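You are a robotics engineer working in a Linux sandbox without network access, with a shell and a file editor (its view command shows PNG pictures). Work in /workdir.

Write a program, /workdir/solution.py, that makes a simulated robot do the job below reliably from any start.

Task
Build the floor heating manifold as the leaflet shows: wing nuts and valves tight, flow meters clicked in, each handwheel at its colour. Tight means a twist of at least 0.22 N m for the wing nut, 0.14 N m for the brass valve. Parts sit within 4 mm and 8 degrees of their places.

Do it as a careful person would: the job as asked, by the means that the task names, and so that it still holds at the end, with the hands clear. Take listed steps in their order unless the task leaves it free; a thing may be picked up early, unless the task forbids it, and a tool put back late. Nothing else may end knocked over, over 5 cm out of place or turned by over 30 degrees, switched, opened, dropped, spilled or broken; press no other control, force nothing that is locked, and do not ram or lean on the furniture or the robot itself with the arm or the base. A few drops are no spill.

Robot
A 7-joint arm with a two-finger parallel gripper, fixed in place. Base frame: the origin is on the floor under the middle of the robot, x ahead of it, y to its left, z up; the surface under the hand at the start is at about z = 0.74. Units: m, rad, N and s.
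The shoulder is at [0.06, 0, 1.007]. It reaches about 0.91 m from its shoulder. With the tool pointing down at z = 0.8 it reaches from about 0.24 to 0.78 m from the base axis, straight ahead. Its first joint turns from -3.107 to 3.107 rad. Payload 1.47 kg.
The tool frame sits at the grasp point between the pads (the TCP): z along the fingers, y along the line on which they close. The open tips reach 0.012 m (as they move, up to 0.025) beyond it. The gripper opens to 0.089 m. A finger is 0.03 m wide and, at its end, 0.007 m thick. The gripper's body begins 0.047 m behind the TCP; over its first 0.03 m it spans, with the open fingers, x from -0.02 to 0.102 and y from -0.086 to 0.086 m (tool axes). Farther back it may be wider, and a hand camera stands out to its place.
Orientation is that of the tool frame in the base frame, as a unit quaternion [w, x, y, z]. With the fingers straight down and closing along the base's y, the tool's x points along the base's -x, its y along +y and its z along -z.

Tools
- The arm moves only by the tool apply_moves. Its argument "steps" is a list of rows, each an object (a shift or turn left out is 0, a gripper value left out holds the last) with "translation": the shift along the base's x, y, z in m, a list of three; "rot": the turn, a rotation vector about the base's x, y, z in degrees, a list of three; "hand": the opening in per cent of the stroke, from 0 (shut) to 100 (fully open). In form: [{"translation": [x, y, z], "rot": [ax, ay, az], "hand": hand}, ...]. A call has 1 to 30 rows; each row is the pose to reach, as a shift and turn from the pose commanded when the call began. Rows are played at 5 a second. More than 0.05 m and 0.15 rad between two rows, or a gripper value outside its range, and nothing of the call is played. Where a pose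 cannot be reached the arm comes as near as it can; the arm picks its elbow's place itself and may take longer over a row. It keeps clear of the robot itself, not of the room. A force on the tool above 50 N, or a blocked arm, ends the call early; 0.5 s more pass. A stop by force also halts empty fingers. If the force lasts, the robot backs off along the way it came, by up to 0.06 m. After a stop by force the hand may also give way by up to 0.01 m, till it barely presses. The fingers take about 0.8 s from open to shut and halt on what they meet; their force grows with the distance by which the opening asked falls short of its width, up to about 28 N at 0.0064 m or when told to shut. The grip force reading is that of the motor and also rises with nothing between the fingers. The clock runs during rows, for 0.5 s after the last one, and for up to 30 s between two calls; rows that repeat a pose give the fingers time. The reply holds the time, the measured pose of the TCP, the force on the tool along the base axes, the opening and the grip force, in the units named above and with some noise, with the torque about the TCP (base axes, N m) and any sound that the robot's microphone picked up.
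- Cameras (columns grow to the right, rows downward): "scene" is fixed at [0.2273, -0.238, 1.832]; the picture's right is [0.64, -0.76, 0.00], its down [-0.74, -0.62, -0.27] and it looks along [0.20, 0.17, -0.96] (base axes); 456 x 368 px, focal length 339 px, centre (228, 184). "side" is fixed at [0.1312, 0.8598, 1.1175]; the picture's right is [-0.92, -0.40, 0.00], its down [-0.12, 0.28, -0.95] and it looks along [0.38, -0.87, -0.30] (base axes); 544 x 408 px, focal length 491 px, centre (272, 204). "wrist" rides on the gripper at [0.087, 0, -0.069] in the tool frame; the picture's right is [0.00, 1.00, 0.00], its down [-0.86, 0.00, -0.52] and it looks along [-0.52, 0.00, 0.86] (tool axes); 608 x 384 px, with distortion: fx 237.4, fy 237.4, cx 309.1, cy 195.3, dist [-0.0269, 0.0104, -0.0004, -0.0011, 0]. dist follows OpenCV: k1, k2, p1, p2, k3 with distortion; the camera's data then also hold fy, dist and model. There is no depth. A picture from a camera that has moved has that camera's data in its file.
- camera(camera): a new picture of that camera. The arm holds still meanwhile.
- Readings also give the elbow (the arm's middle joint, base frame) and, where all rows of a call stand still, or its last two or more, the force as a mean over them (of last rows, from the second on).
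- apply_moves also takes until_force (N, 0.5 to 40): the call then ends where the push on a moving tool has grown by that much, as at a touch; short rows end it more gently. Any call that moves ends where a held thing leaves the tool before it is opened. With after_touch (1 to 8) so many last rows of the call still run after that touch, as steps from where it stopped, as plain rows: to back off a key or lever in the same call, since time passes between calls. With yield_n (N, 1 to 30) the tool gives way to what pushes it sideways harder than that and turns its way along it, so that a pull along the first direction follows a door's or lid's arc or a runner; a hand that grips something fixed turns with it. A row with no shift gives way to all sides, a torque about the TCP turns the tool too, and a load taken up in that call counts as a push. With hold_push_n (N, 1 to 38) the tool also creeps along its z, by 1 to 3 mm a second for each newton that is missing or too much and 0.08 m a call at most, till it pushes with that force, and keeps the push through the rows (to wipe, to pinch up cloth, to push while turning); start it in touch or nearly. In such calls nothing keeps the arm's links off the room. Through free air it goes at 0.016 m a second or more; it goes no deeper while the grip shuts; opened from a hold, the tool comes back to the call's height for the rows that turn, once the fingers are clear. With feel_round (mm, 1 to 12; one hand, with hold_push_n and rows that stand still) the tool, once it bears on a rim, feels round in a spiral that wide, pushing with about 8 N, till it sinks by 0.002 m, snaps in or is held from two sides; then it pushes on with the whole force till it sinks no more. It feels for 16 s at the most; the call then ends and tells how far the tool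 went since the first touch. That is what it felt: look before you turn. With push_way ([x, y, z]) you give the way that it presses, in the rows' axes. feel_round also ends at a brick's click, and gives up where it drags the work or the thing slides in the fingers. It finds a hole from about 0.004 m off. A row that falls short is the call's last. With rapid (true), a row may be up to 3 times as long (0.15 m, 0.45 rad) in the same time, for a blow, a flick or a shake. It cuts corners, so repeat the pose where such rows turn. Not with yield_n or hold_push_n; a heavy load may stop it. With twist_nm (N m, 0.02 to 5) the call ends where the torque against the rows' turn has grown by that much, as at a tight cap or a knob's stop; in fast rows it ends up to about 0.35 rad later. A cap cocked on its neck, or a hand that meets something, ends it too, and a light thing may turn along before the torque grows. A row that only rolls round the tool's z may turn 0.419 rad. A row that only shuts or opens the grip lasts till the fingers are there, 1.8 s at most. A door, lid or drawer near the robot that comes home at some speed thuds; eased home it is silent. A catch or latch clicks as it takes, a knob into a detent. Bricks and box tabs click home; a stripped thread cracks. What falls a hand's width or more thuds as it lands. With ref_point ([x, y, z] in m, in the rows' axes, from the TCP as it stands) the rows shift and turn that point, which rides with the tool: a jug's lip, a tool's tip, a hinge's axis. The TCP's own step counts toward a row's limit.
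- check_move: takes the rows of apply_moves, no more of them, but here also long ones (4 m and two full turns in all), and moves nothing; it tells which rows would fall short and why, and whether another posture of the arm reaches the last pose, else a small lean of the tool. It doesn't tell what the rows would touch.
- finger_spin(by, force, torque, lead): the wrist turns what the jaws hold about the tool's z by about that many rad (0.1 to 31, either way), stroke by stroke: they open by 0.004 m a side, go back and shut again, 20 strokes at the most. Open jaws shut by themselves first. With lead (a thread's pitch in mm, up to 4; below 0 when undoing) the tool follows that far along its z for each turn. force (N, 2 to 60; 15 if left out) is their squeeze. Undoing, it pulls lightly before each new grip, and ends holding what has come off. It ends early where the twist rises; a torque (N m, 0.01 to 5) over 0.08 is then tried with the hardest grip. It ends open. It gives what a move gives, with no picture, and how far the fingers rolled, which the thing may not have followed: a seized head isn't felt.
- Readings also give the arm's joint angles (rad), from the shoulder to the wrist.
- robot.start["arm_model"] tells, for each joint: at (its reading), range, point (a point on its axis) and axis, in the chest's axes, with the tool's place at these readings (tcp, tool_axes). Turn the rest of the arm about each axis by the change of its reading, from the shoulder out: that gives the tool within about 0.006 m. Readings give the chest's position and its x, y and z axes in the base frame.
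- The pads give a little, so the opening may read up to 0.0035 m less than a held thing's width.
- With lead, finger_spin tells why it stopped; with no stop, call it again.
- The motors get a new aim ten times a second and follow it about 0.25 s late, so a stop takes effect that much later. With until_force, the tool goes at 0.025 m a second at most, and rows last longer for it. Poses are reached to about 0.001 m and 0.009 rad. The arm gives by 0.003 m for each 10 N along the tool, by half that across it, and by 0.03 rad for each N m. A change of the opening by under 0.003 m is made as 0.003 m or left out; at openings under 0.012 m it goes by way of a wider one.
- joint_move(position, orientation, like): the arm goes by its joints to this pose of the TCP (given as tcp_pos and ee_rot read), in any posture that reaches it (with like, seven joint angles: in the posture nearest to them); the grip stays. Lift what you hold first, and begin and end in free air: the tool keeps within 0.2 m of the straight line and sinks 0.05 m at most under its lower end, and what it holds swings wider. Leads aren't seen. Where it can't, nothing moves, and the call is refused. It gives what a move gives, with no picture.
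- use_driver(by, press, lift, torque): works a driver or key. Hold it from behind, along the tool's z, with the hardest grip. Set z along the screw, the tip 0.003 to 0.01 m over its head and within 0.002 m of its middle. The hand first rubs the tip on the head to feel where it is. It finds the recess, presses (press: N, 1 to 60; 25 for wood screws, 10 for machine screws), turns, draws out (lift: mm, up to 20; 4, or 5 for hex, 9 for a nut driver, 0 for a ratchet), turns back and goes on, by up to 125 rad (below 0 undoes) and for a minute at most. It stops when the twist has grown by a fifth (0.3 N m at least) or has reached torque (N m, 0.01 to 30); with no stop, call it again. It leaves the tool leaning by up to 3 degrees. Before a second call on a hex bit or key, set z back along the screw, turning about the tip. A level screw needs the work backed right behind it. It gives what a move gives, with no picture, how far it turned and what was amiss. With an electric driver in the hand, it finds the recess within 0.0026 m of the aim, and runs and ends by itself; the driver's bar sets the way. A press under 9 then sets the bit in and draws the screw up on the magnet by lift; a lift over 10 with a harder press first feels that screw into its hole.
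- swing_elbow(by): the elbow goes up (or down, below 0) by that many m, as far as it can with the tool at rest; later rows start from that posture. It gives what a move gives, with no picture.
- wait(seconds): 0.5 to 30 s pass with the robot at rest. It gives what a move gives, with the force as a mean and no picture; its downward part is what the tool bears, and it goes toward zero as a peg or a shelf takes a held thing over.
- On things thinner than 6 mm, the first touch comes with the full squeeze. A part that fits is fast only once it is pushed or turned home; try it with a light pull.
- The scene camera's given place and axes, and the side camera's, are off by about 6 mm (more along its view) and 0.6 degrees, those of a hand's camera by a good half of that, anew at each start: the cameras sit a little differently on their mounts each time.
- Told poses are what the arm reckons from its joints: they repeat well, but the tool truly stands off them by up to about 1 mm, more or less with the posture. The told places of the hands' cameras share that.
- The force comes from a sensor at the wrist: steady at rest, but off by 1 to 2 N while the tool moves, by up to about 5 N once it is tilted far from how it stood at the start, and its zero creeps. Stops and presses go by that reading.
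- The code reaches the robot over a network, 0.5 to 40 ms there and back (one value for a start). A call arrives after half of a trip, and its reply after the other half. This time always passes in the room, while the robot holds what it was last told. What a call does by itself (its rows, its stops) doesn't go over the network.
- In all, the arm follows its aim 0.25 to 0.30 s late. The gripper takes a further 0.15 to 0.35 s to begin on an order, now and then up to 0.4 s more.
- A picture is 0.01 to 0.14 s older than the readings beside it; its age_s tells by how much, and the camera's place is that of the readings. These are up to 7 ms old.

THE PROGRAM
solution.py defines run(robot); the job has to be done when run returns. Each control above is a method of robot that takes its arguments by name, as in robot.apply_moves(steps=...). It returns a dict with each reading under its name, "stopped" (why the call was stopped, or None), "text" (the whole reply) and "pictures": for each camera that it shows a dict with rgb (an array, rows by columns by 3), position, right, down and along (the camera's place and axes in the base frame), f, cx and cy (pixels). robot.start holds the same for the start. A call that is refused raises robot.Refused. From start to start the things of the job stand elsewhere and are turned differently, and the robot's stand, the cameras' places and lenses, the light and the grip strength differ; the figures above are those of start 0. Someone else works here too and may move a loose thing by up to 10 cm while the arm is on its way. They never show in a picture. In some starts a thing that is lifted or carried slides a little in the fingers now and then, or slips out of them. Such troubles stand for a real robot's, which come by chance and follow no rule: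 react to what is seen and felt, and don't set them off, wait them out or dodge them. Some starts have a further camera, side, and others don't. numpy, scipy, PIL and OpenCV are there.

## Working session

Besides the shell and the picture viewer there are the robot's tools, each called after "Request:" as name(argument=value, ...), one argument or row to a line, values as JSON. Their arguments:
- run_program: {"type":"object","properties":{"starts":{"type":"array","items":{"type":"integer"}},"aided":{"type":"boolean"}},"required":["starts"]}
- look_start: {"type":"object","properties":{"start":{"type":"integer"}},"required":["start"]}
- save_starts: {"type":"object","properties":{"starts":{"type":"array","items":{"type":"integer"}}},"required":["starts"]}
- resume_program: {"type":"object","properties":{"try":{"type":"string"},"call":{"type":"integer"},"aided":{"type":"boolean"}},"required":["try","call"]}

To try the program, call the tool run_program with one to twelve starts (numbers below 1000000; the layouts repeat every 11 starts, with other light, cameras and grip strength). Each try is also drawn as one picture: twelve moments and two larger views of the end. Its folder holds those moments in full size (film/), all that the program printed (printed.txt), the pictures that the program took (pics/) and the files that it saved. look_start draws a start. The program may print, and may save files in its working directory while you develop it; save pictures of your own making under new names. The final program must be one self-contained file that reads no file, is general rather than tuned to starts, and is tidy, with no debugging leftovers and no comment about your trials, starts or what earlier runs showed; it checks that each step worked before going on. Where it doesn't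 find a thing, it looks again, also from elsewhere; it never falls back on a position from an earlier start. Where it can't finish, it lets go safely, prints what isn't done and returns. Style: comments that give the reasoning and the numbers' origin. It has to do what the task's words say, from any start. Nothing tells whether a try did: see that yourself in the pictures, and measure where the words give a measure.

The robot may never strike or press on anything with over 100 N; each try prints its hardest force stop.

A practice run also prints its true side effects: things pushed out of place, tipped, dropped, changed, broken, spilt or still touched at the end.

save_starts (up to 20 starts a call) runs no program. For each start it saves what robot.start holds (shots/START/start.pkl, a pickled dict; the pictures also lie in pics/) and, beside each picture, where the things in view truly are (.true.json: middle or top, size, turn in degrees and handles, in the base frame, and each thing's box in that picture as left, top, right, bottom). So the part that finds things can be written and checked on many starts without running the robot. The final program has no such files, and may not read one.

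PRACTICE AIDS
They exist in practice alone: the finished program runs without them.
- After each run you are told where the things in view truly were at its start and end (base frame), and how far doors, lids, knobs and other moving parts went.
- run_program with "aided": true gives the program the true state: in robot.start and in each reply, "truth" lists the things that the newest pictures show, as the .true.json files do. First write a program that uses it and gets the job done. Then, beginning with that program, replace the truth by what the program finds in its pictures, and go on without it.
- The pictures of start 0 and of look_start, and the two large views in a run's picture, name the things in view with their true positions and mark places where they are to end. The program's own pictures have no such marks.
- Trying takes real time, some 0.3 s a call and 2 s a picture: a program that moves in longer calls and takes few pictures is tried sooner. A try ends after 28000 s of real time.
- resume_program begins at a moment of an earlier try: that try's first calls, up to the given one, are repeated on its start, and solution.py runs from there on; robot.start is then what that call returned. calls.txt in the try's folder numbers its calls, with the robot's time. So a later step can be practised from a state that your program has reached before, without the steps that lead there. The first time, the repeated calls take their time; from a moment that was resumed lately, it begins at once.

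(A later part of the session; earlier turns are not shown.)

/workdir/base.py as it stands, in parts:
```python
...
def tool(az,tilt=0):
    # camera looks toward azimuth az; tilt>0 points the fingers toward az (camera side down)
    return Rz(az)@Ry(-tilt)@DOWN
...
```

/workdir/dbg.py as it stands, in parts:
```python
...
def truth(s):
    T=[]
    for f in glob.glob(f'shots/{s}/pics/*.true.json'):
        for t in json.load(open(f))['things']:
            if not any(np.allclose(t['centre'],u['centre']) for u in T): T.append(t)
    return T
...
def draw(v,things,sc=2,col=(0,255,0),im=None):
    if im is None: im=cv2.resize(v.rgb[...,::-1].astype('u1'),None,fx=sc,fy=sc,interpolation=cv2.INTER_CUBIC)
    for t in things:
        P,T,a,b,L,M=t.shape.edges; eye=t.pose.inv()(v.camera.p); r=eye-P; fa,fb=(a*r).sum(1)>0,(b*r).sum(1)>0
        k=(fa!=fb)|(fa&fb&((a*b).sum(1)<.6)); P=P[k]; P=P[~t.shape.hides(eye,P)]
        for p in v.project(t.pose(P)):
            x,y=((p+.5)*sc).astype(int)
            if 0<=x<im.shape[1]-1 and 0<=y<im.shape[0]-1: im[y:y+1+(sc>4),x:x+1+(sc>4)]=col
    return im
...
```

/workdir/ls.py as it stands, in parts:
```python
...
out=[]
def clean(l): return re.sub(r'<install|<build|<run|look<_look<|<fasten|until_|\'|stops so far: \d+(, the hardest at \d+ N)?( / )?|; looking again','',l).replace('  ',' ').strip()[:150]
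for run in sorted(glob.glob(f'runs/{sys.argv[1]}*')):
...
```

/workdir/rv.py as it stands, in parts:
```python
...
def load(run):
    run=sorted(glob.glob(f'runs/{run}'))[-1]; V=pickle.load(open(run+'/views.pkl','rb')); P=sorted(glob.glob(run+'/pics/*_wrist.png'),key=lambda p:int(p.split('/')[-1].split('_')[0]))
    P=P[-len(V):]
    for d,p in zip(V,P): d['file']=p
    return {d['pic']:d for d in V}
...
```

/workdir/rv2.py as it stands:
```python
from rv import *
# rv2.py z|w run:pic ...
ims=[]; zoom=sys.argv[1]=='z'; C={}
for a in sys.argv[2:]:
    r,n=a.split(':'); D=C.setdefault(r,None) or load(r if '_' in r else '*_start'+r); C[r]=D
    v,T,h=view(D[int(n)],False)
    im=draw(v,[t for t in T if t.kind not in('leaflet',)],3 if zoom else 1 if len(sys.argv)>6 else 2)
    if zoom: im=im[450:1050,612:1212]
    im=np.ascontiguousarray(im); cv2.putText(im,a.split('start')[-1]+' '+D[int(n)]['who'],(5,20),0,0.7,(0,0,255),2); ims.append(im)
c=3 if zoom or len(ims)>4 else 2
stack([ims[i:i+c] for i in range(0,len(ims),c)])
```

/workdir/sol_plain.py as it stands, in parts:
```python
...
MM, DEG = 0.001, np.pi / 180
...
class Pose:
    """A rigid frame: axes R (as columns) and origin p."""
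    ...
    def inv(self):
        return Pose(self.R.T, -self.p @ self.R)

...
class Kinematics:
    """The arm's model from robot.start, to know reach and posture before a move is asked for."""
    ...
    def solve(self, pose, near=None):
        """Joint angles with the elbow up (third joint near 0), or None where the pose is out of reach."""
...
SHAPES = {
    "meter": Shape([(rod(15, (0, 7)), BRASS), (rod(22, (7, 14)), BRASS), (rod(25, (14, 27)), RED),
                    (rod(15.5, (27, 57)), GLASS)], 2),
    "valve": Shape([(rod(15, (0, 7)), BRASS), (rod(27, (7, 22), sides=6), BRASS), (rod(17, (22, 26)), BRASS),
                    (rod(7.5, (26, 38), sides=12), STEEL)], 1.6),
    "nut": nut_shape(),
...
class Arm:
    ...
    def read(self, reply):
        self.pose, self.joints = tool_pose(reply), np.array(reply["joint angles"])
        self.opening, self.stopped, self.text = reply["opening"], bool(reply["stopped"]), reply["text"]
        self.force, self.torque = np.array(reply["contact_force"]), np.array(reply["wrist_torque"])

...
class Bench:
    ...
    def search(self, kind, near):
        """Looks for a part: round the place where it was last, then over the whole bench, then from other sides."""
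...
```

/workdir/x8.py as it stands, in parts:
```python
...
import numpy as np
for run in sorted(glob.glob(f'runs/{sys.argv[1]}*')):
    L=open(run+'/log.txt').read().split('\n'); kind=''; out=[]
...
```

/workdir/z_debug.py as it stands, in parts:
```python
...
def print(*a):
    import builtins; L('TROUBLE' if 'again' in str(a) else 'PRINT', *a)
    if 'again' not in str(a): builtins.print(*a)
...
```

View /workdir/v/a.png

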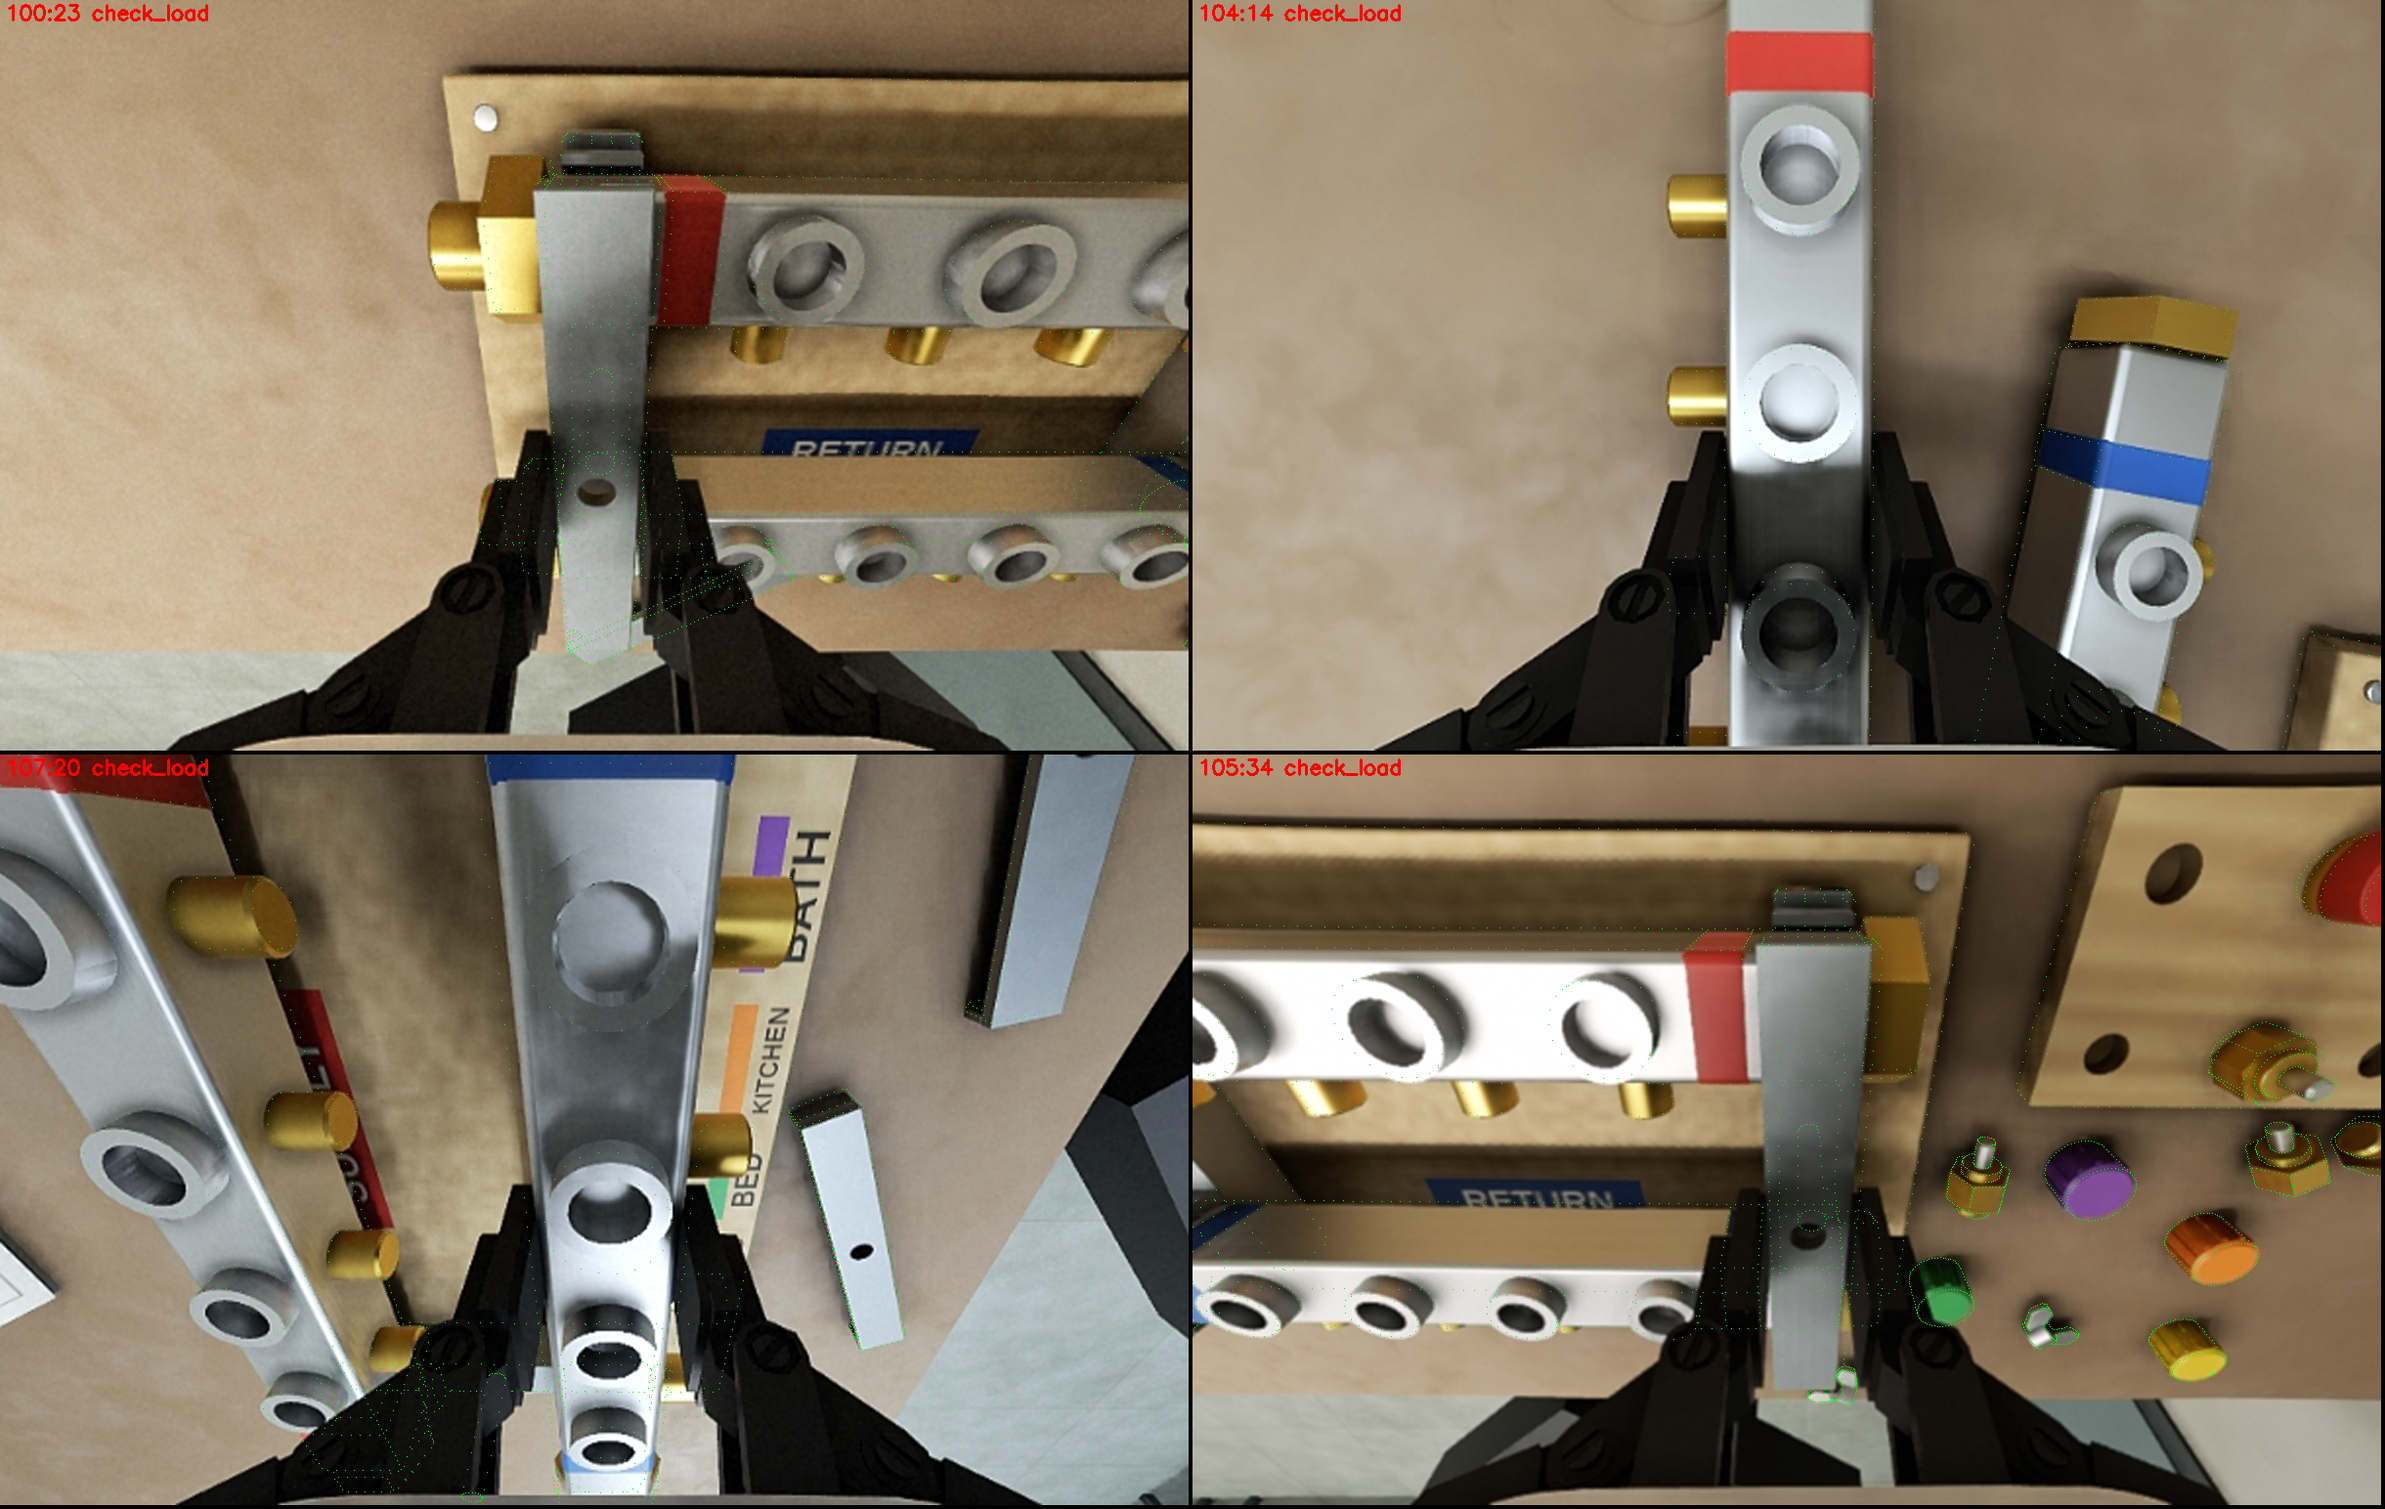

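```bash
cd /workdir && cat > x9.py <<'EOF'
from rv import *
np.set_printoptions(precision=0,suppress=True)
for run in sorted(glob.glob(f'runs/{sys.argv[1]}*')):
    V={d['pic']:d for d in pickle.load(open(run+'/views.pkl','rb'))}; T=dict(pickle.load(open(run+'/truth.pkl','rb'))); last=None; out=[]
    for k,d in V.items():
        if not d['grasp'] or k not in T: last=None; continue
        kind=[t[0] for t in d['things'] if t[4]][0]; tool=Pose(*d['tool']); m=Pose(*d['grasp'][:2]).inv()(SHAPES[kind].middle)
        th=T[k]['things'] if isinstance(T[k],dict) else T[k]
        c=[(tool.inv()(np.array(t['centre'])),t) for t in th]; c=[x for x in c if norm(x[0]-m)<0.025]
        if not c: continue
        p,t=c[0]; ref=m if last is None else last
        if norm((p-ref)[[0,2]])>2.2*MM: out.append('%s p%d %s%s g%s'%(kind[:5],k,'1st' if last is None else '',(p-ref)*1000,(tool.R.T@-Z*10)[[0,2]]))
        last=p
    print(run[14:],'; '.join(out).replace('.','')[:700])
EOF
python3 x9.py 019
```

```text
100 
101 valve p128 1st[-3 -1 -0] g[ 2 10]; valve p138 [1 0 3] g[ 0 10]
102 meter p60 1st[ 2 -0  2] g[5 9]; meter p61 [-2 -0 -1] g[-9  4]; meter p63 1st[-2 -0  1] g[ 0 10]
103 valve p79 [ 0 -1  2] g[-0 10]
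104 red b p15 [-3 -0  5] g[-5  9]
105 strap p34 [ 1 -1  3] g[-0 10]; strap p68 [-1 -1  3] g[ 0 10]; nut p96 [-2  1 -0] g[-9  3]; nut p103 [-4  0 -0] g[-10   3]
106 
107 blue  p20 [1 0 6] g[ 0 10]
108 nut p48 [-3 -1  0] g[-10   3]
109 strap p29 [0 0 3] g[ 0 10]; yello p126 [1 0 3] g[ 1 10]
110 strap p38 1st[2 1 0] g[ 0 10]; meter p104 1st[-2 -0 -1] g[-0 10]; valve p113 [ 1 -1  3] g[ 0 10]; valve p141 1st[-2 -1  0] g[ 3 10]; green p157 1st[-3  1  0] g[-0 10]
```

```bash
cd /workdir && for f in runs/019*/log.txt; do grep -B1 -H 'stopped on its way; ' $f | grep '#' | sed 's/runs.019_start//; s/.log.txt//; s/stops so far.*//; s/Tz [-0-9.]* //' | cut -c1-260; done
```

```text
101-  #201 t279 reach<travel<put_down  [-278.6 -104.6 107.6] [1.9 0.9 0.0 1.5 -1.1 1.6 2.4] F [1.4 0.2 -2.4] o 41.6 STOP 
101-  #914 t1374 reach<travel<put_down  [205.8 -36.2 137.7] [0.5 0.1 0.1 2.2 -0.1 0.6 -2.7] F [-0.2 -0.2 -0.7] o 0.0 STOP 
101-  #928 t1405 reach<pick<install {'until_force': 6} [214.4 -8.6 50.2] q7 -0.29 F [-0.1 -0.5 0.1] o 47.4 STOP 
103-  #371 t580 reach<travel<put_down  [-315.2 -10.5 133.6] [1.9 0.8 -0.2 1.5 -0.9 1.6 2.3] F [1.2 0.2 -0.9] o 24.8 STOP 
105-  #803 t1182 reach<swing<travel  [-310.7 -64.8 130.0] [1.9 0.6 -0.2 1.6 -0.8 1.4 1.3] F [-0.6 -0.3 0.1] o 24.8 STOP 
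108-  #427 t669 reach<release<put_down  [-306.1 -43.1 31.8] [1.9 1.0 -0.1 1.4 -1.3 1.0 2.2] F [2.5 -2.5 -1.4] o 38.5 STOP 
108-  #570 t864 reach<swing<travel  [-294.2 -23.7 143.4] [1.9 0.9 -0.1 1.2 -0.9 1.2 0.8] F [1.1 -2.7 -1.1] o 24.9 STOP 
108-  #960 t1477 reach<release<finish  [25.9 -49.4 98.9] [1.1 0.3 0.0 2.1 -0.0 0.8 0.0] F [0.7 -1.3 0.3] o 42.0 STOP 
109-  #457 t719 reach<swing<travel  [-288.7 -68.7 128.7] [1.9 0.6 -0.2 1.6 -0.7 1.3 0.3] F [-1.3 0.0 -1.1] o 24.7 STOP 
109-  #462 t725 reach<swing<travel  [-287.2 -67.0 144.0] [1.9 0.6 -0.2 1.6 -0.7 1.4 0.6] F [-0.8 0.3 -1.0] o 24.7 STOP 
109-  #547 t845 reach<swing<travel  [-286.3 -67.4 128.2] [1.9 0.6 -0.2 1.6 -0.7 1.4 0.7] F [-1.7 0.6 -0.6] o 24.7 STOP 
```

```bash
cd /workdir && for a in 101:201 103:371 105:803 108:427 108:570 108:960 109:457 101:914; do f=runs/019_start${a%:*}/log.txt; grep "#${a#*:} " $f | sed 's/.*STOP//' | cut -c1-200; done; python3 ls.py 019_start108 954 961; grep -n 'REFUSED' runs/019_start109/log.txt | head -3 | cut -c1-330; sed -n '457p' runs/019_start109/calls.txt | cut -c1-400
```

```text
 stops so far: 1 / stopped in row 5: the arm was blocked (arm near the robot's body); the commanded pose is now the measured one
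 stops so far: 1 / stopped in row 3: the arm was blocked (arm near the robot's body); the commanded pose is now the measured one
 stops so far: 1 / stopped in row 3: the arm was blocked (arm near the robot's body); the commanded pose is now the measured one
 stops so far: 1 / stopped in row 1: the arm was blocked (arm near the robot's body); the commanded pose is now the measured one
 stops so far: 4, the hardest at 59 N / stopped in row 1: the arm was blocked (arm near the robot's body); the commanded pose is now the measured one
 stops so far: 5, the hardest at 59 N / stopped in row 3: the force on the tool passed its limit at 50 N (the readings are from after the stop); the c
 stops so far: 1 / stopped in row 3: the arm was blocked (arm near the robot's body); the commanded pose is now the measured one
 stops so far: 1 / stopped in row 3: the held thing left the tool; the commanded pose is now the measured one
#954 t1462 reach [24.8 -50.9 142.9] q7 0.02 F [-0.2 -1.0 0.1] Tz 0.00 o 29.9
#955 pic 132 check_load
truth in tool [-1.4 0.1 1.1] tilt 0 believed 0
load_has_slid False 0.61 0.71 0.73 (0.1s)
drift [-0.7 -0.1 0.0] score 0.80 seen 0.68 (0.0s)
#956 t1463 reach [25.1 -51.3 140.6] q7 0.02 F [0.0 -0.9 0.2] Tz 0.00 o 29.9
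#957 t1467 press<push {force: 2} [25.3 -51.1 125.0] q7 0.02 F [0.0 -0.8 0.1] Tz 0.00 o 29.9
#958 t1473 press<push {force: 36} [23.4 -44.6 107.7] q7 0.03 F [-2.6 -7.1 34.2] Tz 0.03 o 29.9
#959 t1476 fingers<release<finish [25.1 -44.3 107.5] q7 0.03 F [2.2 -2.4 0.2] Tz -0.01 o 41.6
#960 t1477 reach<release<finish [25.9 -49.4 98.9] [1.1 0.3 0.0 2.1 -0.0 0.8 0.0] F [0.7 -1.3 0.3] Tz 0.00 o 42.0 STOP stopped in row 3: the force on t
TROUBLE orange wheel: the hand was stopped on its way
#961 t1478 let_go [25.8 -49.4 129.2] q7 0.03 F [-0.2 -1.0 0.1] Tz -0.01 o 42.5
312:   REFUSED joint_move it found no way there; nothing moved
433:   REFUSED joint_move it found no way there; nothing moved
583:   REFUSED joint_move it found no way there; nothing moved
457 719.0 s apply_moves
```

```bash
cd /workdir && python3 - <<'EOF'
import re,glob
for run in sorted(glob.glob('runs/019*')):
    o=[]
    for l in open(run+'/log.txt'):
        m=re.search(r"press<(\w+).*until_force': (\d+)\} \[(\S+) (\S+) (\S+)\].* F \[\S+ \S+ (\S+)\]",l)
        if m: o.append(('%s:'%m.group(1)[:6] if m.group(2)=='2' else '>')+m.group(5)+('' if 'STOP' in l else '(%.0fN)'%float(m.group(6)))+('!' +l.split('heard:')[1].split()[0] if 'heard' in l else ''))
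    if o: print(run[14:],' '.join(o).replace(' >','>').replace('click','c').replace('press_','H').replace('push','p').replace('!snap','!'))
EOF
python3 - <<'EOF'
import sys; sys.path.insert(0,'/workdir')
from rv import *
for run in sorted(glob.glob('runs/019*')):
    s=int(run.split('start')[1]); K=Kinematics(pickle.load(open(f'shots/{s%11}/start.pkl','rb')))
    Q=[K.solve(Pose(*d['tool'])) for d in pickle.load(open(run+'/views.pkl','rb'))]; Q=np.array([q for q in Q if q is not None]); print(s,Q[Q[:,0].argmax()].round(2),end='; ')
EOF
python3 -c "
import cv2,glob
f=sorted(glob.glob('runs/019_start109/film/*'));print(len(f),f[:3]); im=cv2.imread(f[4]); print(im.shape); cv2.imwrite('v/a.png',cv2.resize(im,None,fx=700/im.shape[1],fy=700/im.shape[1]))"
```

```text
101 c:123.8>121.1! c:125.1>121.8! c:128.4>122.8! c:124.5>122.3! p:132.1>124.6 H:142.2>142.1 p:125.4(-0N)>123.0 H:142.3>142.2 p:137.7>124.9 H:142.2>142.2 p:137.0>124.2 H:142.3>142.2
102 c:124.3>120.5! c:125.9>122.7!
103 c:127.1>122.5! c:124.6>122.6! c:124.9>120.7! c:124.7>120.7!
105 c:128.4>122.5! c:127.9>122.3! c:124.5>122.4! c:129.3>123.5!
108 c:124.6>120.8! c:126.6>120.4! c:123.5>121.6! c:124.3>120.8! p:135.7>124.1 H:141.5>141.8 p:125.4(1N)>124.5 H:141.6>141.5 p:125.0(0N)>107.7(34N)
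109 c:124.7>122.6! c:128.8>123.0! c:124.6>123.3! c:124.5>122.8! p:138.4>128.4 H:144.0>143.5 p:136.8>123.4 H:143.1>143.1 p:138.6>126.1 H:143.0>142.9 p:135.9>124.1 H:143.0>142.9
110 c:125.2>122.9! c:127.0>122.7! c:124.3>121.9! c:124.0>122.6! p:136.2>124.1 H:143.1>143.1 p:136.9>123.9 H:144.0>143.9 p:136.6>124.2 H:143.0>143.0 p:135.7>124.5 H:143.2>143.2
100 [ 1.72  1.06 -0.    0.88 -0.35  1.06  1.23]; 101 [ 1.91  1.   -0.    1.39 -1.05  1.63  2.47]; 102 [ 1.77  1.   -0.    1.36 -1.02  1.58  2.44]; 103 [ 1.75  0.74 -0.    1.49 -1.02  1.66  2.34]; 104 [ 1.35  1.   -0.    1.11 -0.36  0.57  0.66]; 105 [ 1.87  0.93 -0.    1.49 -1.01  1.56  2.5 ]; 106 [ 1.58  0.71 -0.    1.5   0.    0.93  0.76]; 107 [ 1.51  0.95 -0.    1.04 -0.1   1.01  0.6 ]; 108 [ 1.86  0.99 -0.    1.39 -1.45  1.17  2.32]; 109 [ 1.9   0.96 -0.    1.43 -1.02  1.56  2.48]; 110 [ 1.13  0.94 -0.    1.51 -1.05  1.61  2.53]; 12 ['runs/019_start109/film/00_0s.png', 'runs/019_start109/film/01_66s.png', 'runs/019_start109/film/02_114s.png']
(400, 640, 3)
```

View /workdir/v/a.png

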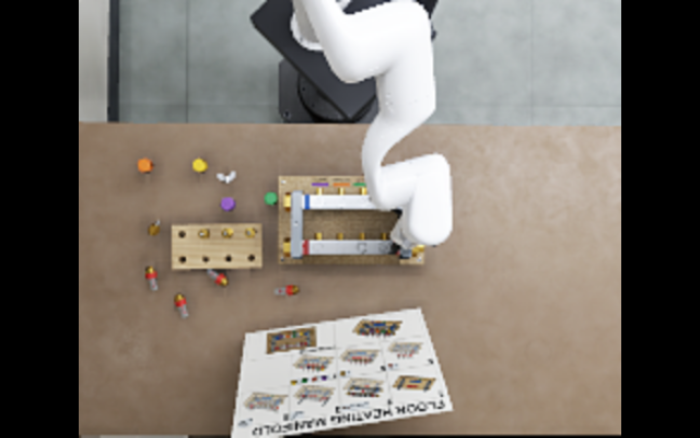

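```bash
cd /workdir && for r in 102 103 105; do grep '^update' runs/019_start$r/log.txt | tail -1 | sed 's/; [a-z]* wheel[^;]*//g' | cut -c1-520; grep -o 'pic [0-9]*' runs/019_start$r/log.txt | tail -1; done; python3 ls.py 019_start103 655 716 | cut -c1-140 | grep -v 'pic \|truth\|update' | head -40
```

```text
update missing {}; rack [320.4 55.0 8.0] tilt 0 1.03; meter [201.9 87.2 12.1] tilt 99 0.64; valve [401.4 24.8 28.0] tilt 0 0.69; valve [347.3 24.9 28.0] tilt 0 0.65; valve [293.4 25.0 28.0] tilt 0 0.61; valve [255.0 -18.5 11.7] tilt 90 0.57; meter [203.1 87.5 12.1] tilt 99 0.78 (0.4s)
pic 109
update missing {'yellow wheel': 1, 'orange wheel': 1}; rack [320.0 53.6 8.0] tilt 0 0.99; valve [326.2 -12.8 11.7] tilt 90 0.62; valve [326.1 -12.2 11.7] tilt 90 0.71 (1.8s)
pic 144
update missing {}; rack [320.1 55.0 8.0] tilt 0 1.07; valve [386.0 -19.6 11.7] tilt 90 0.67; valve [386.0 -19.5 11.7] tilt 90 0.73 (0.3s)
pic 219
#655 t1018 fingers<tighten<finish [-26.2 -51.6 105.5] q7 -0.52 F [-0.1 0.6 0.3] Tz 0.01 o 23.1
#656 t1019 tighten<finish {twist_nm: 0.14} [-26.1 -52.1 105.3] q7 0.78 F [-2.2 0.5 1.1] Tz -0.22 o 22.9 STOP stopped in row 5: the torque gr
#657 t1020 tighten<finish [-26.1 -52.1 105.3] q7 0.82 F [-2.9 0.4 1.3] Tz 0.25 o 22.9
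#658 t1021 tighten<finish [-26.1 -52.1 105.2] q7 0.87 F [-3.2 0.4 1.0] Tz 0.25 o 22.9
#659 t1022 tighten<finish [-26.0 -51.9 105.2] q7 0.92 F [-2.8 0.1 1.1] Tz 0.42 o 23.1
#660 t1023 fingers<release<finish [-25.7 -51.8 105.3] q7 0.94 F [-0.5 0.8 0.7] Tz -0.01 o 35.3
#661 t1025 reach<release<finish [-25.9 -51.5 155.4] q7 0.91 F [-0.7 0.6 0.5] Tz 0.00 o 35.3
install DONE valve [-25.9 -52.0 89.0] tilt 0 t=1025 (10.0s)
best valve [375.7 -21.6 11.7] tilt 90 cost 25.0 w 27.0 open 33.0 lay (5.2s)
#663 t1031 fingers<pick [-25.9 -51.5 155.2] q7 0.91 F [-0.6 0.7 0.5] Tz 0.00 o 31.9
confirm valve [375.6 -21.7 11.7] tilt 90 True score 0.93 seen 1.00 (0.1s)
best None (2.4s)
TROUBLE valve: no grasp fits
#668 t1042 let_go [385.5 -30.7 115.8] q7 -1.61 F [-0.1 0.6 0.5] Tz 0.00 o 31.9
#669 t1043 fingers<search [385.5 -30.7 115.6] q7 -1.61 F [-0.2 0.8 0.6] Tz 0.00 o 88.8
best valve [375.5 -22.2 11.7] tilt 90 cost 25.2 w 27.0 open 33.0 lay (5.0s)
#676 t1059 fingers<pick [410.5 -40.8 178.8] q7 1.31 F [-0.5 0.9 0.6] Tz 0.01 o 33.2
confirm valve [375.7 -21.3 11.7] tilt 90 True score 0.85 seen 1.00 (0.1s)
best None (2.5s)
TROUBLE valve: no grasp fits
#680 t1065 let_go [385.9 -32.1 115.6] q7 1.51 F [-0.3 0.8 0.9] Tz 0.00 o 33.2
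#681 t1067 fingers<search [385.9 -32.1 116.5] q7 1.51 F [-0.3 0.8 0.5] Tz 0.00 o 88.8
best None (5.2s)
#688 t1084 fingers<shove [411.1 -41.9 178.7] q7 1.32 F [-0.5 0.7 0.8] Tz 0.01 o 0.0
#691 t1094 reach<shove {force: 6} [365.0 2.9 44.8] q7 -2.45 F [-0.5 1.0 0.9] Tz -0.01 o 0.0
#692 t1096 shove {force: 15} [376.7 -40.4 45.7] q7 -2.52 F [0.3 2.0 3.4] Tz -0.02 o 0.0
#693 t1097 shove [375.6 -35.9 44.2] q7 -2.52 F [-0.4 0.7 1.3] Tz -0.01 o 0.0
#694 t1098 reach<shove [368.4 -44.6 98.5] q7 -2.54 F [-0.3 0.7 0.8] Tz 0.00 o 0.0
#695 t1100 fingers<search<shove [368.4 -44.6 98.4] q7 -2.54 F [-0.3 0.6 0.8] Tz 0.00 o 88.8
best valve [384.2 -55.7 11.7] tilt 90 cost 12.2 w 27.0 open 41.0 stand (0.5s)
... 14 more
```

```bash
cd /workdir && cat > x10.py <<'EOF'
# believed loose things against the truth at the start, at a given picture
from rv import *
import re
for run in sorted(glob.glob(f'runs/{sys.argv[1]}*')):
    L=open(run+'/log.txt').read().split('\n'); n=0; o=[]; last=None
    for l in L:
        m=re.match(r'\s+#(\d+)(?: pic (\d+))?',l)
        if m and m.group(2): n=int(m.group(2))
        if l.startswith('update'):
            P=[(k,np.array(p.split(),float)) for k,p in re.findall(r'; ([a-z ]+) \[(.*?)\]',l)]
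            dup=[a[0]+'@%d,%d'%tuple(a[1][:2]) for i,a in enumerate(P) for b in P[:i] if norm(a[1]-b[1])<12]
            s=l[15:l.index('}')+1].replace("'",'')+(' dup '+' '.join(dup) if dup else '')
            if s!=last: o.append('p%d %s'%(n,s))
            last=s
    print(run[14:],'; '.join(o)[:400])
EOF
python3 x10.py 019
```

```text
100 p12 {}
101 p12 {}
102 p12 {}; p67 {} dup meter@202,87; p70 {} dup meter@202,88; p73 {} dup meter@201,88; p79 {} dup meter@202,88; p82 {} dup meter@201,88; p85 {} dup meter@201,87; p88 {} dup meter@202,88; p94 {} dup meter@202,87; p97 {} dup meter@201,87; p100 {} dup meter@200,87; p103 {} dup meter@202,88; p106 {} dup meter@200,87; p109 {} dup meter@203,87
103 p12 {}; p111 {} dup valve@325,-11; p114 {yellow wheel: 1} dup valve@325,-12; p117 {yellow wheel: 1} dup valve@325,-11; p123 {yellow wheel: 1} dup valve@326,-11; p126 {} dup valve@325,-12; p129 {orange wheel: 1} dup valve@325,-11; p132 {orange wheel: 1} dup valve@326,-12; p135 {orange wheel: 1} dup valve@327,-13; p138 {orange wheel: 1} dup valve@326,-12; p141 {orange wheel: 1} dup valve@326,-13; p1
104 p12 {}
105 p12 {}; p154 {} dup valve@386,-19; p183 {} dup valve@385,-18; p186 {} dup valve@386,-19; p189 {} dup valve@387,-20; p192 {} dup valve@386,-19; p195 {} dup valve@385,-20; p198 {} dup valve@386,-19; p210 {} dup valve@385,-19; p213 {} dup valve@386,-19
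106 p12 {}
107 p13 {}
108 p12 {}; p135 {orange wheel: 1}; p153 {}; p157 {orange wheel: 1}; p247 {}; p254 {orange wheel: 1}; p272 {}; p276 {orange wheel: 1}
109 p12 {}
110 p12 {}; p63 {rack: 1}; p66 {}
```

```bash
cd /workdir && sed -i "s/|<fasten|/|<fasten|; [a-z]* wheel[^;]*|; rack[^;]*|/" ls.py && python3 ls.py 019_start101 900 1040 | grep -v ' pic [0-9]* \(gaze\|check\|<list\)\|fingers<search\|let_go\|reach<release\|fingers<rel\|shove\|_slid F\|reach<pick \[' | sed 's/q7 [-0-9.]* //; s/Tz [-0-9.]* //; s/ t[0-9]* / /' | cut -c1-125
```

```text
update missing {}; valve [208.2 -30.6 11.7] tilt 90 0.67 (4.5s)
best valve [208.2 -30.6 11.7] tilt 90 cost 15.9 w 27.0 open 33.0 stand (0.3s)
#905 fingers<pick [245.6 -19.6 178.4] F [-0.5 0.0 -0.3] o 33.6
#908 pic 127 confirm
confirm valve [207.8 -31.0 11.7] tilt 90 True score 0.82 seen 1.00 (0.1s)
best valve [207.8 -31.0 11.7] tilt 90 cost 15.8 w 27.0 open 33.0 stand (0.3s)
#910 reach<pick {force: 6} [205.4 -35.1 32.0] F [-0.3 -0.1 -0.2] o 33.6
#911 fingers<pick [206.2 -34.4 34.7] F [-0.6 -0.8 4.5] o 25.3
#912 pick [205.8 -35.5 56.7] F [-0.3 0.0 -1.3] o 25.3
truth in tool [-2.8 -0.6 -0.0] tilt 90 believed 90
resting_place [-275.0 -100.0 11.7] tilt 90 (0.0s)
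#914 reach<travel<put_down [205.8 -36.2 137.7] [0.5 0.1 0.1 2.2 -0.1 0.6 -2.7] F [-0.2 -0.2 -0.7] o 0.0 STOP stopped in row 3
TROUBLE valve: the hand was stopped on its way
update missing {}; valve [214.5 -12.5 11.7] tilt 90 0.74 (4.4s)
best valve [214.5 -12.5 11.7] tilt 90 cost 21.6 w 38.0 open 47.0 lay (2.9s)
#923 fingers<pick [229.5 -37.8 178.5] F [-0.5 0.0 -0.3] o 47.4
#926 pic 132 confirm
confirm valve [214.9 -12.5 11.7] tilt 90 True score 0.91 seen 1.00 (0.1s)
best valve [214.9 -12.5 11.7] tilt 90 cost 21.9 w 38.0 open 47.0 lay (2.7s)
#928 reach<pick {force: 6} [214.4 -8.6 50.2] F [-0.1 -0.5 0.1] o 47.4 STOP
TROUBLE valve: the hand was stopped on its way
update missing {}; valve [214.5 -12.4 11.7] tilt 90 0.74 (0.3s)
best valve [214.5 -12.4 11.7] tilt 90 cost 23.0 w 38.0 open 44.0 lay (2.7s)
#938 fingers<pick [240.4 1.8 177.9] F [-0.6 0.1 -0.3] o 44.5
#941 pic 136 confirm
confirm valve [214.1 -12.7 11.7] tilt 90 True score 0.94 seen 1.00 (0.1s)
best valve [214.1 -12.7 11.7] tilt 90 cost 22.9 w 38.0 open 47.0 lay (2.6s)
#942 fingers<pick [215.1 -15.8 83.1] F [-0.8 -0.1 -0.2] o 47.4
... 103 more
```

```bash
cd /workdir && cat > lg.py <<'EOF'
import sys,glob,re
# lg.py START a b : the telling lines between two calls of the newest run of that start
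run=sorted(glob.glob(f'runs/*_start{sys.argv[1]}'))[-1]; a,b=int(sys.argv[2]),int(sys.argv[3]); n=0; out=[]
for l in open(run+'/log.txt'):
    m=re.match(r'\s+#(\d+)',l); n=int(m.group(1)) if m else n
    if not a<=n<=b: continue
    if len(sys.argv)<5 and 'STOP' not in l and re.search(r' pic \d+ .*gaze|<travel|fingers<search|let_go|<release|_slid F|reach<pick<install \[|^update|REFUSED|tighten|resting',l): continue
    l=re.sub(r"<install|<build|<run|look<_look<|<fasten|until_|'|stops so far: \d+(, the hardest at \d+ N)?( / )?|; looking again|; [a-z]* wheel[^;]*|; rack[^;]*|q7 \S+ |Tz \S+ | t\d+(?= )|\(\d+\.\ds\)|; the commanded.*|stopped in row \d+:",'',l)
    l=re.sub(r'F \[(\S+) (\S+) (\S+)\]',lambda m:'F%.0f,%.0f,%.0f'%tuple(map(float,m.groups())),l)
    out.append(re.sub(' +',' ',l).strip()[:130])
print('\n'.join(out[:50])+('\n...%d more'%(len(out)-50) if len(out)>50 else ''))
EOF
python3 lg.py 101 942 1020; sed -i 's/if zoom: im=im\[450:1050,612:1212\]/if zoom: im=cv2.resize(im[450:1050,612:1212],(400,400),interpolation=cv2.INTER_AREA)/; s/3 if zoom else 1 if len(sys.argv)>6 else 2/3 if zoom else 1 if len(sys.argv)>3 else 2/; s/c=3 if zoom or len(ims)>4 else 2/c=3 if zoom else 2/' rv2.py; sed -i 's/im\[y:y+1+(sc>4),x:x+1+(sc>4)\]/im[y:y+1+(sc>2),x:x+1+(sc>2)]/' dbg.py; python3 rv2.py z 101:127 101:128 101:136
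```

```text
#942 fingers<pick [215.1 -15.8 83.1] F-1,-0,-0 o 47.4
#943 reach<pick [214.1 -15.7 61.5] F-1,0,-0 o 47.4
#944 reach<pick {force: 6} [214.8 -15.7 30.6] F-1,0,-0 o 47.4
#945 fingers<pick [214.8 -15.8 30.7] F-1,-0,-0 o 38.1
#946 pick [214.8 -15.5 55.9] F-1,0,-1 o 38.1
#947 pic 137 check_load
truth in tool [-0.8 -0.5 -0.3] tilt 90 believed 90
#951 pic 138 check_load
truth in tool [-0.2 -0.1 2.5] tilt 90 believed 90
#952 put_down {force: 3} [-291.6 -108.7 33.1] F-1,-0,-0 o 38.1 STOP
best valve [-289.4 -111.2 11.7] tilt 90 cost 12.2 w 27.0 open 41.0 stand
#955 fingers<pick [-291.8 -109.4 82.7] F-1,-0,-0 o 41.3
#959 pic 139 confirm
confirm valve [-289.7 -113.3 11.7] tilt 90 True score 0.83 seen 1.00
best valve [-289.7 -113.3 11.7] tilt 90 cost 12.2 w 27.0 open 41.0 stand
#960 reach<pick [-299.1 -120.2 59.8] F-1,-0,-0 o 41.3
#961 reach<pick {force: 6} [-292.1 -115.5 30.0] F-1,-0,-0 o 41.3
#962 fingers<pick [-292.1 -115.6 30.2] F-1,-0,0 o 26.2
#963 pick [-292.2 -115.1 55.5] [1.6 0.5 0.0 1.8 -0.4 0.8 -1.2] F-1,-0,-0 o 0.0 STOP the held thing left the tool
#964 pick {force: 3} [-292.8 -115.1 43.0] F-1,0,-0 o 0.0 STOP
TROUBLE valve: it is not in the fingers as it should be
best valve [-276.6 -92.1 11.7] tilt 90 cost 12.0 w 27.0 open 41.0 stand
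#975 fingers<pick [-295.6 -103.6 178.4] F-1,0,-0 o 41.3
#978 pic 143 confirm
confirm valve [-276.9 -91.6 11.7] tilt 90 True score 0.86 seen 1.00
best valve [-276.9 -91.6 11.7] tilt 90 cost 12.0 w 27.0 open 41.0 stand
#979 reach<pick [-287.2 -87.6 59.9] F-0,0,-0 o 41.3
#980 reach<pick {force: 6} [-280.8 -91.0 29.8] F-1,-0,-0 o 41.3
#981 reach<pick {force: 6} [-280.3 -90.1 29.9] F-0,-0,-0 o 41.3
#982 fingers<pick [-280.3 -90.1 29.8] F-1,-0,-0 o 26.2
#983 pick [-280.0 -90.4 55.7] F-0,0,-1 o 26.2
#984 pic 144 check_load
truth in tool [0.4 0.3 0.3] tilt 90 believed 90
#988 pic 145 check_load
truth in tool [0.8 -0.3 0.0] tilt 6 believed 6
#989 put_down {force: 3} [-281.8 -13.5 25.3] F-0,1,-0 o 26.2 STOP
best valve [-274.9 0.4 19.0] tilt 0 cost 0.1 w 23.4 open 37.4 build
#992 fingers<pick [-300.0 -52.0 46.3] F-0,1,-0 o 37.1
#996 pic 146 confirm
confirm valve [-274.7 0.1 19.0] tilt 0 True score 0.83 seen 1.00
best valve [-274.7 0.1 19.0] tilt 0 cost 0.1 w 23.4 open 37.4 build
#997 reach<pick [-273.6 0.2 64.7] F-1,-0,-0 o 37.1
#998 reach<pick {force: 6} [-275.6 0.7 34.5] F-1,-0,-0 o 37.1
#999 reach<pick {force: 6} [-274.5 -0.3 34.8] F-1,-0,-0 o 37.1
#1000 fingers<pick [-274.5 -0.4 34.8] F-1,-0,-0 o 22.7
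#1001 pick [-274.9 0.1 59.0] [1.3 0.8 0.0 1.4 -0.0 1.0 0.5] F-1,-0,-1 o 8.0 STOP the held thing left the tool
#1002 pick {force: 3} [-274.5 0.4 54.8] F-0,-0,-0 o 8.0 STOP
TROUBLE valve: it is not in the fingers as it should be
best valve [-273.9 -1.1 19.0] tilt 0 cost 0.1 w 23.4 open 37.4 build
#1013 fingers<pick [-258.1 22.0 178.4] F-1,-0,-0 o 37.1
...7 more
```

View /workdir/v/a.png

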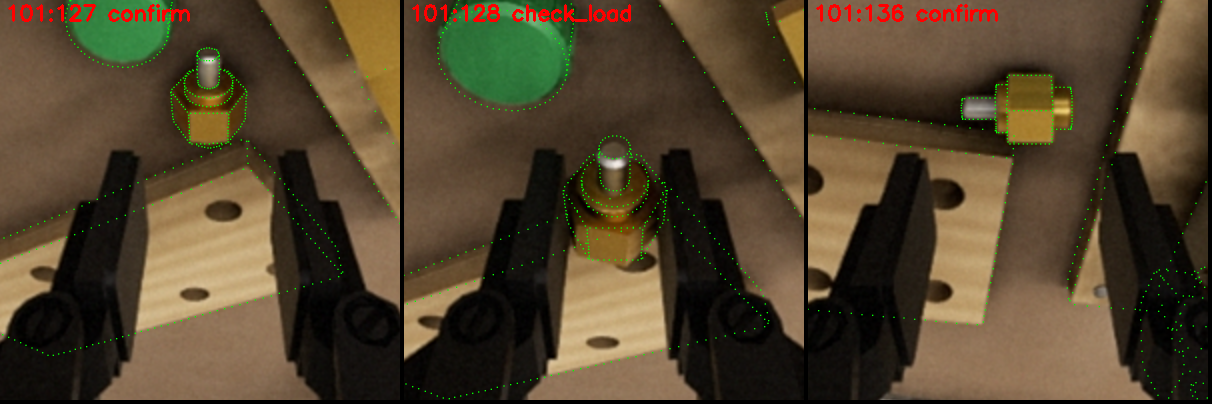

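```bash
cd /workdir && python3 lg.py 105 862 872; python3 lg.py 103 704 713; python3 lg.py 110 291 301;  python3 lg.py 106 150 159; grep -c 'left the tool' runs/019*/log.txt | tr '\n' ' ' | sed 's/runs.019_start//g; s/.log.txt//g'
```

```text
#862 fingers<pick [51.1 -51.9 154.5] F-1,-1,0 o 37.2
#865 pic 151 confirm
confirm valve [292.9 25.8 28.0] tilt 0 True score 0.68 seen 1.00
best valve [292.9 25.8 28.0] tilt 0 cost 0.6 w 23.4 open 37.4 build
#866 reach<pick [292.8 26.1 75.9] F-1,-0,0 o 37.2
#867 reach<pick {force: 6} [293.1 25.5 44.3] F-1,-1,0 o 37.2
#868 fingers<pick [293.0 25.5 44.3] F-1,-1,0 o 26.4
#869 pick [293.0 25.9 69.7] [0.3 0.5 0.0 1.8 -0.0 0.8 -0.4] F-1,-1,-0 o 7.9 STOP the held thing left the tool
#870 pick {force: 3} [293.3 26.1 64.6] F-1,-0,1 o 7.9 STOP
TROUBLE valve: it is not in the fingers as it should be
#706 pic 108 confirm
confirm valve [384.4 -55.7 11.7] tilt 90 True score 0.83 seen 1.00
best valve [384.4 -55.7 11.7] tilt 90 cost 12.2 w 27.0 open 41.0 stand
#707 reach<pick [391.7 -64.0 58.6] F-0,1,1 o 41.6
#708 reach<pick {force: 6} [386.4 -58.9 30.1] F-0,1,1 o 41.6
#709 fingers<pick [386.4 -58.4 30.3] F-0,1,1 o 26.5
#710 pick [386.7 -58.7 55.7] [-0.1 0.6 0.0 1.7 0.3 0.8 1.4] F-0,1,1 o 0.0 STOP the held thing left the tool
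#711 pick {force: 3} [386.4 -59.1 29.7] F0,1,1 o 0.0
TROUBLE valve: it is not in the fingers as it should be
#292 pic 51 confirm
confirm nut [118.9 -144.6 8.0] tilt 90 True score 1.00 seen 1.00
best nut [118.9 -144.6 8.0] tilt 90 cost 24.2 w 21.0 open 35.0 lay
#293 reach<pick [119.6 -144.8 57.2] F0,0,0 o 35.3
#294 reach<pick {force: 6} [118.2 -144.1 28.7] F0,0,-0 o 35.3
#295 reach<pick {force: 6} [119.8 -145.8 27.7] F0,0,-0 o 35.3
#296 reach<pick {force: 6} [118.7 -144.4 27.8] F0,0,0 o 35.3
#297 fingers<pick [118.7 -144.7 27.7] F0,0,0 o 20.8
#298 pick [118.9 -144.2 53.0] [-0.3 -0.3 -0.0 2.9 0.0 0.5 -0.5] F0,0,-0 o 0.0 STOP the held thing left the tool
#299 pick {force: 3} [118.7 -144.2 27.4] F0,0,-0 o 0.0
TROUBLE nut: it is not in the fingers as it should be
#152 reach<pick [-327.0 -51.1 60.5] F-0,0,0 o 36.0
#153 reach<pick {force: 6} [-327.0 -50.3 31.2] F-0,0,0 o 36.0
#154 reach<pick {force: 6} [-326.4 -51.0 30.0] F-0,0,0 o 36.0
#155 fingers<pick [-326.3 -51.1 30.0] F0,0,0 o 22.1
#156 pick [-326.3 -51.1 55.8] [1.5 0.6 0.0 1.7 -0.0 0.8 -1.6] F-0,-0,0 o 0.0 STOP the held thing left the tool
#157 pick {force: 3} [-326.6 -50.8 38.0] F-0,0,1 o 0.0 STOP
TROUBLE strap: it is not in the fingers as it should be
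100:0 101:3 102:0 103:1 104:0 105:1 106:1 107:0 108:0 109:0 110:1 
```

```bash
cd /workdir && cat > x11.py <<'EOF'
import re,glob,sys
for run in sorted(glob.glob(f'runs/{sys.argv[1]}*')):
    o=[];n=0;first=None;last=None;pk=0
    for l in open(run+'/log.txt'):
        m=re.search(r"#\d+ t\d+ (tighten<\S+) (\{.*?\})? ?\[(\S+) (\S+) (\S+)\].*Tz (\S+)",l)
        if m:
            first=first or float(m.group(5)); last=float(m.group(5)); n+=bool(m.group(2)); pk=float(m.group(6))
        if l.startswith('install DONE') and first: o.append('%s%.1f>%.1f/%d/%.2f'%(l.split()[2][0],first,last,n,pk)); n=0; first=None
    if o: print(run[14:],' '.join(o).replace('/0.','/.'))
EOF
python3 x11.py 019; grep -h '^drift' runs/019*/log.txt | python3 -c "
import sys,re,numpy as np
A=np.array([[float(x) for x in re.findall(r'-?\d+\.\d+',l)[:5]] for l in sys.stdin]); print(len(A),(A[:,0]!=0).sum(),A[:,:2].std(0),np.abs(A[:,:2]).max(0),np.percentile(A[:,3],[10,50,90]))"; grep -h 'confirm \(red\|blue\|strap\)' runs/019*/log.txt | grep -E ' (51|66|67)\.[0-9]\]' | awk '{printf "%s%s,%s,%s ", substr($2,1,1), $(NF-10), $(NF-9), $(NF-3)}' | cut -c1-1100
```

```text
101 n107.4>100.9/13/.47 n107.0>100.7/11/.55 v110.5>106.9/5/.57 v107.8>103.3/5/.58 v107.4>104.5/5/.42 v106.7>103.4/5/.34
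102 n107.5>101.0/11/.50 n107.8>101.2/11/.46
103 n108.1>102.0/11/.46 n107.9>101.4/11/.45 v107.5>104.4/5/.33 v109.0>105.2/5/.42
105 n106.8>101.0/11/.46 n107.6>100.8/11/.52 v108.0>104.8/5/.59 v108.5>104.5/5/.47
108 n107.9>101.5/11/.51 n108.2>101.7/11/.50 v110.8>107.4/5/.49 v108.5>104.4/5/.43 v110.9>106.9/6/.42 v110.4>107.5/5/.47
109 n106.9>100.6/11/.54 n107.9>101.5/11/.51 v108.8>105.6/5/.45 v112.2>108.6/5/.38 v110.1>106.5/5/.54 v109.7>106.1/5/.67
110 n110.3>104.3/12/.53 n108.6>102.0/12/.57 v109.1>105.3/5/.34 v109.7>106.5/5/.48 v107.6>104.2/5/.61 v108.8>105.2/5/.56
61 55 [0.56085223 0.6128824 ] [1.5 2.7] [0.72 0.81 0.89]
s[-125.1,-1.1,1.02 s[126.2,-1.5,1.01 s[-125.3,-0.9,0.97 s[124.2,0.5,1.01 s[-125.1,-0.1,0.98 s[125.1,-0.1,1.03 s[-125.4,-0.8,0.99 s[124.1,-0.8,1.04 s[-125.6,-1.1,1.01 s[124.1,0.4,1.03 s[-125.0,-0.9,0.95 s[124.7,-0.6,1.02 s[-125.9,-1.5,0.96 s[124.8,0.1,0.98 
```

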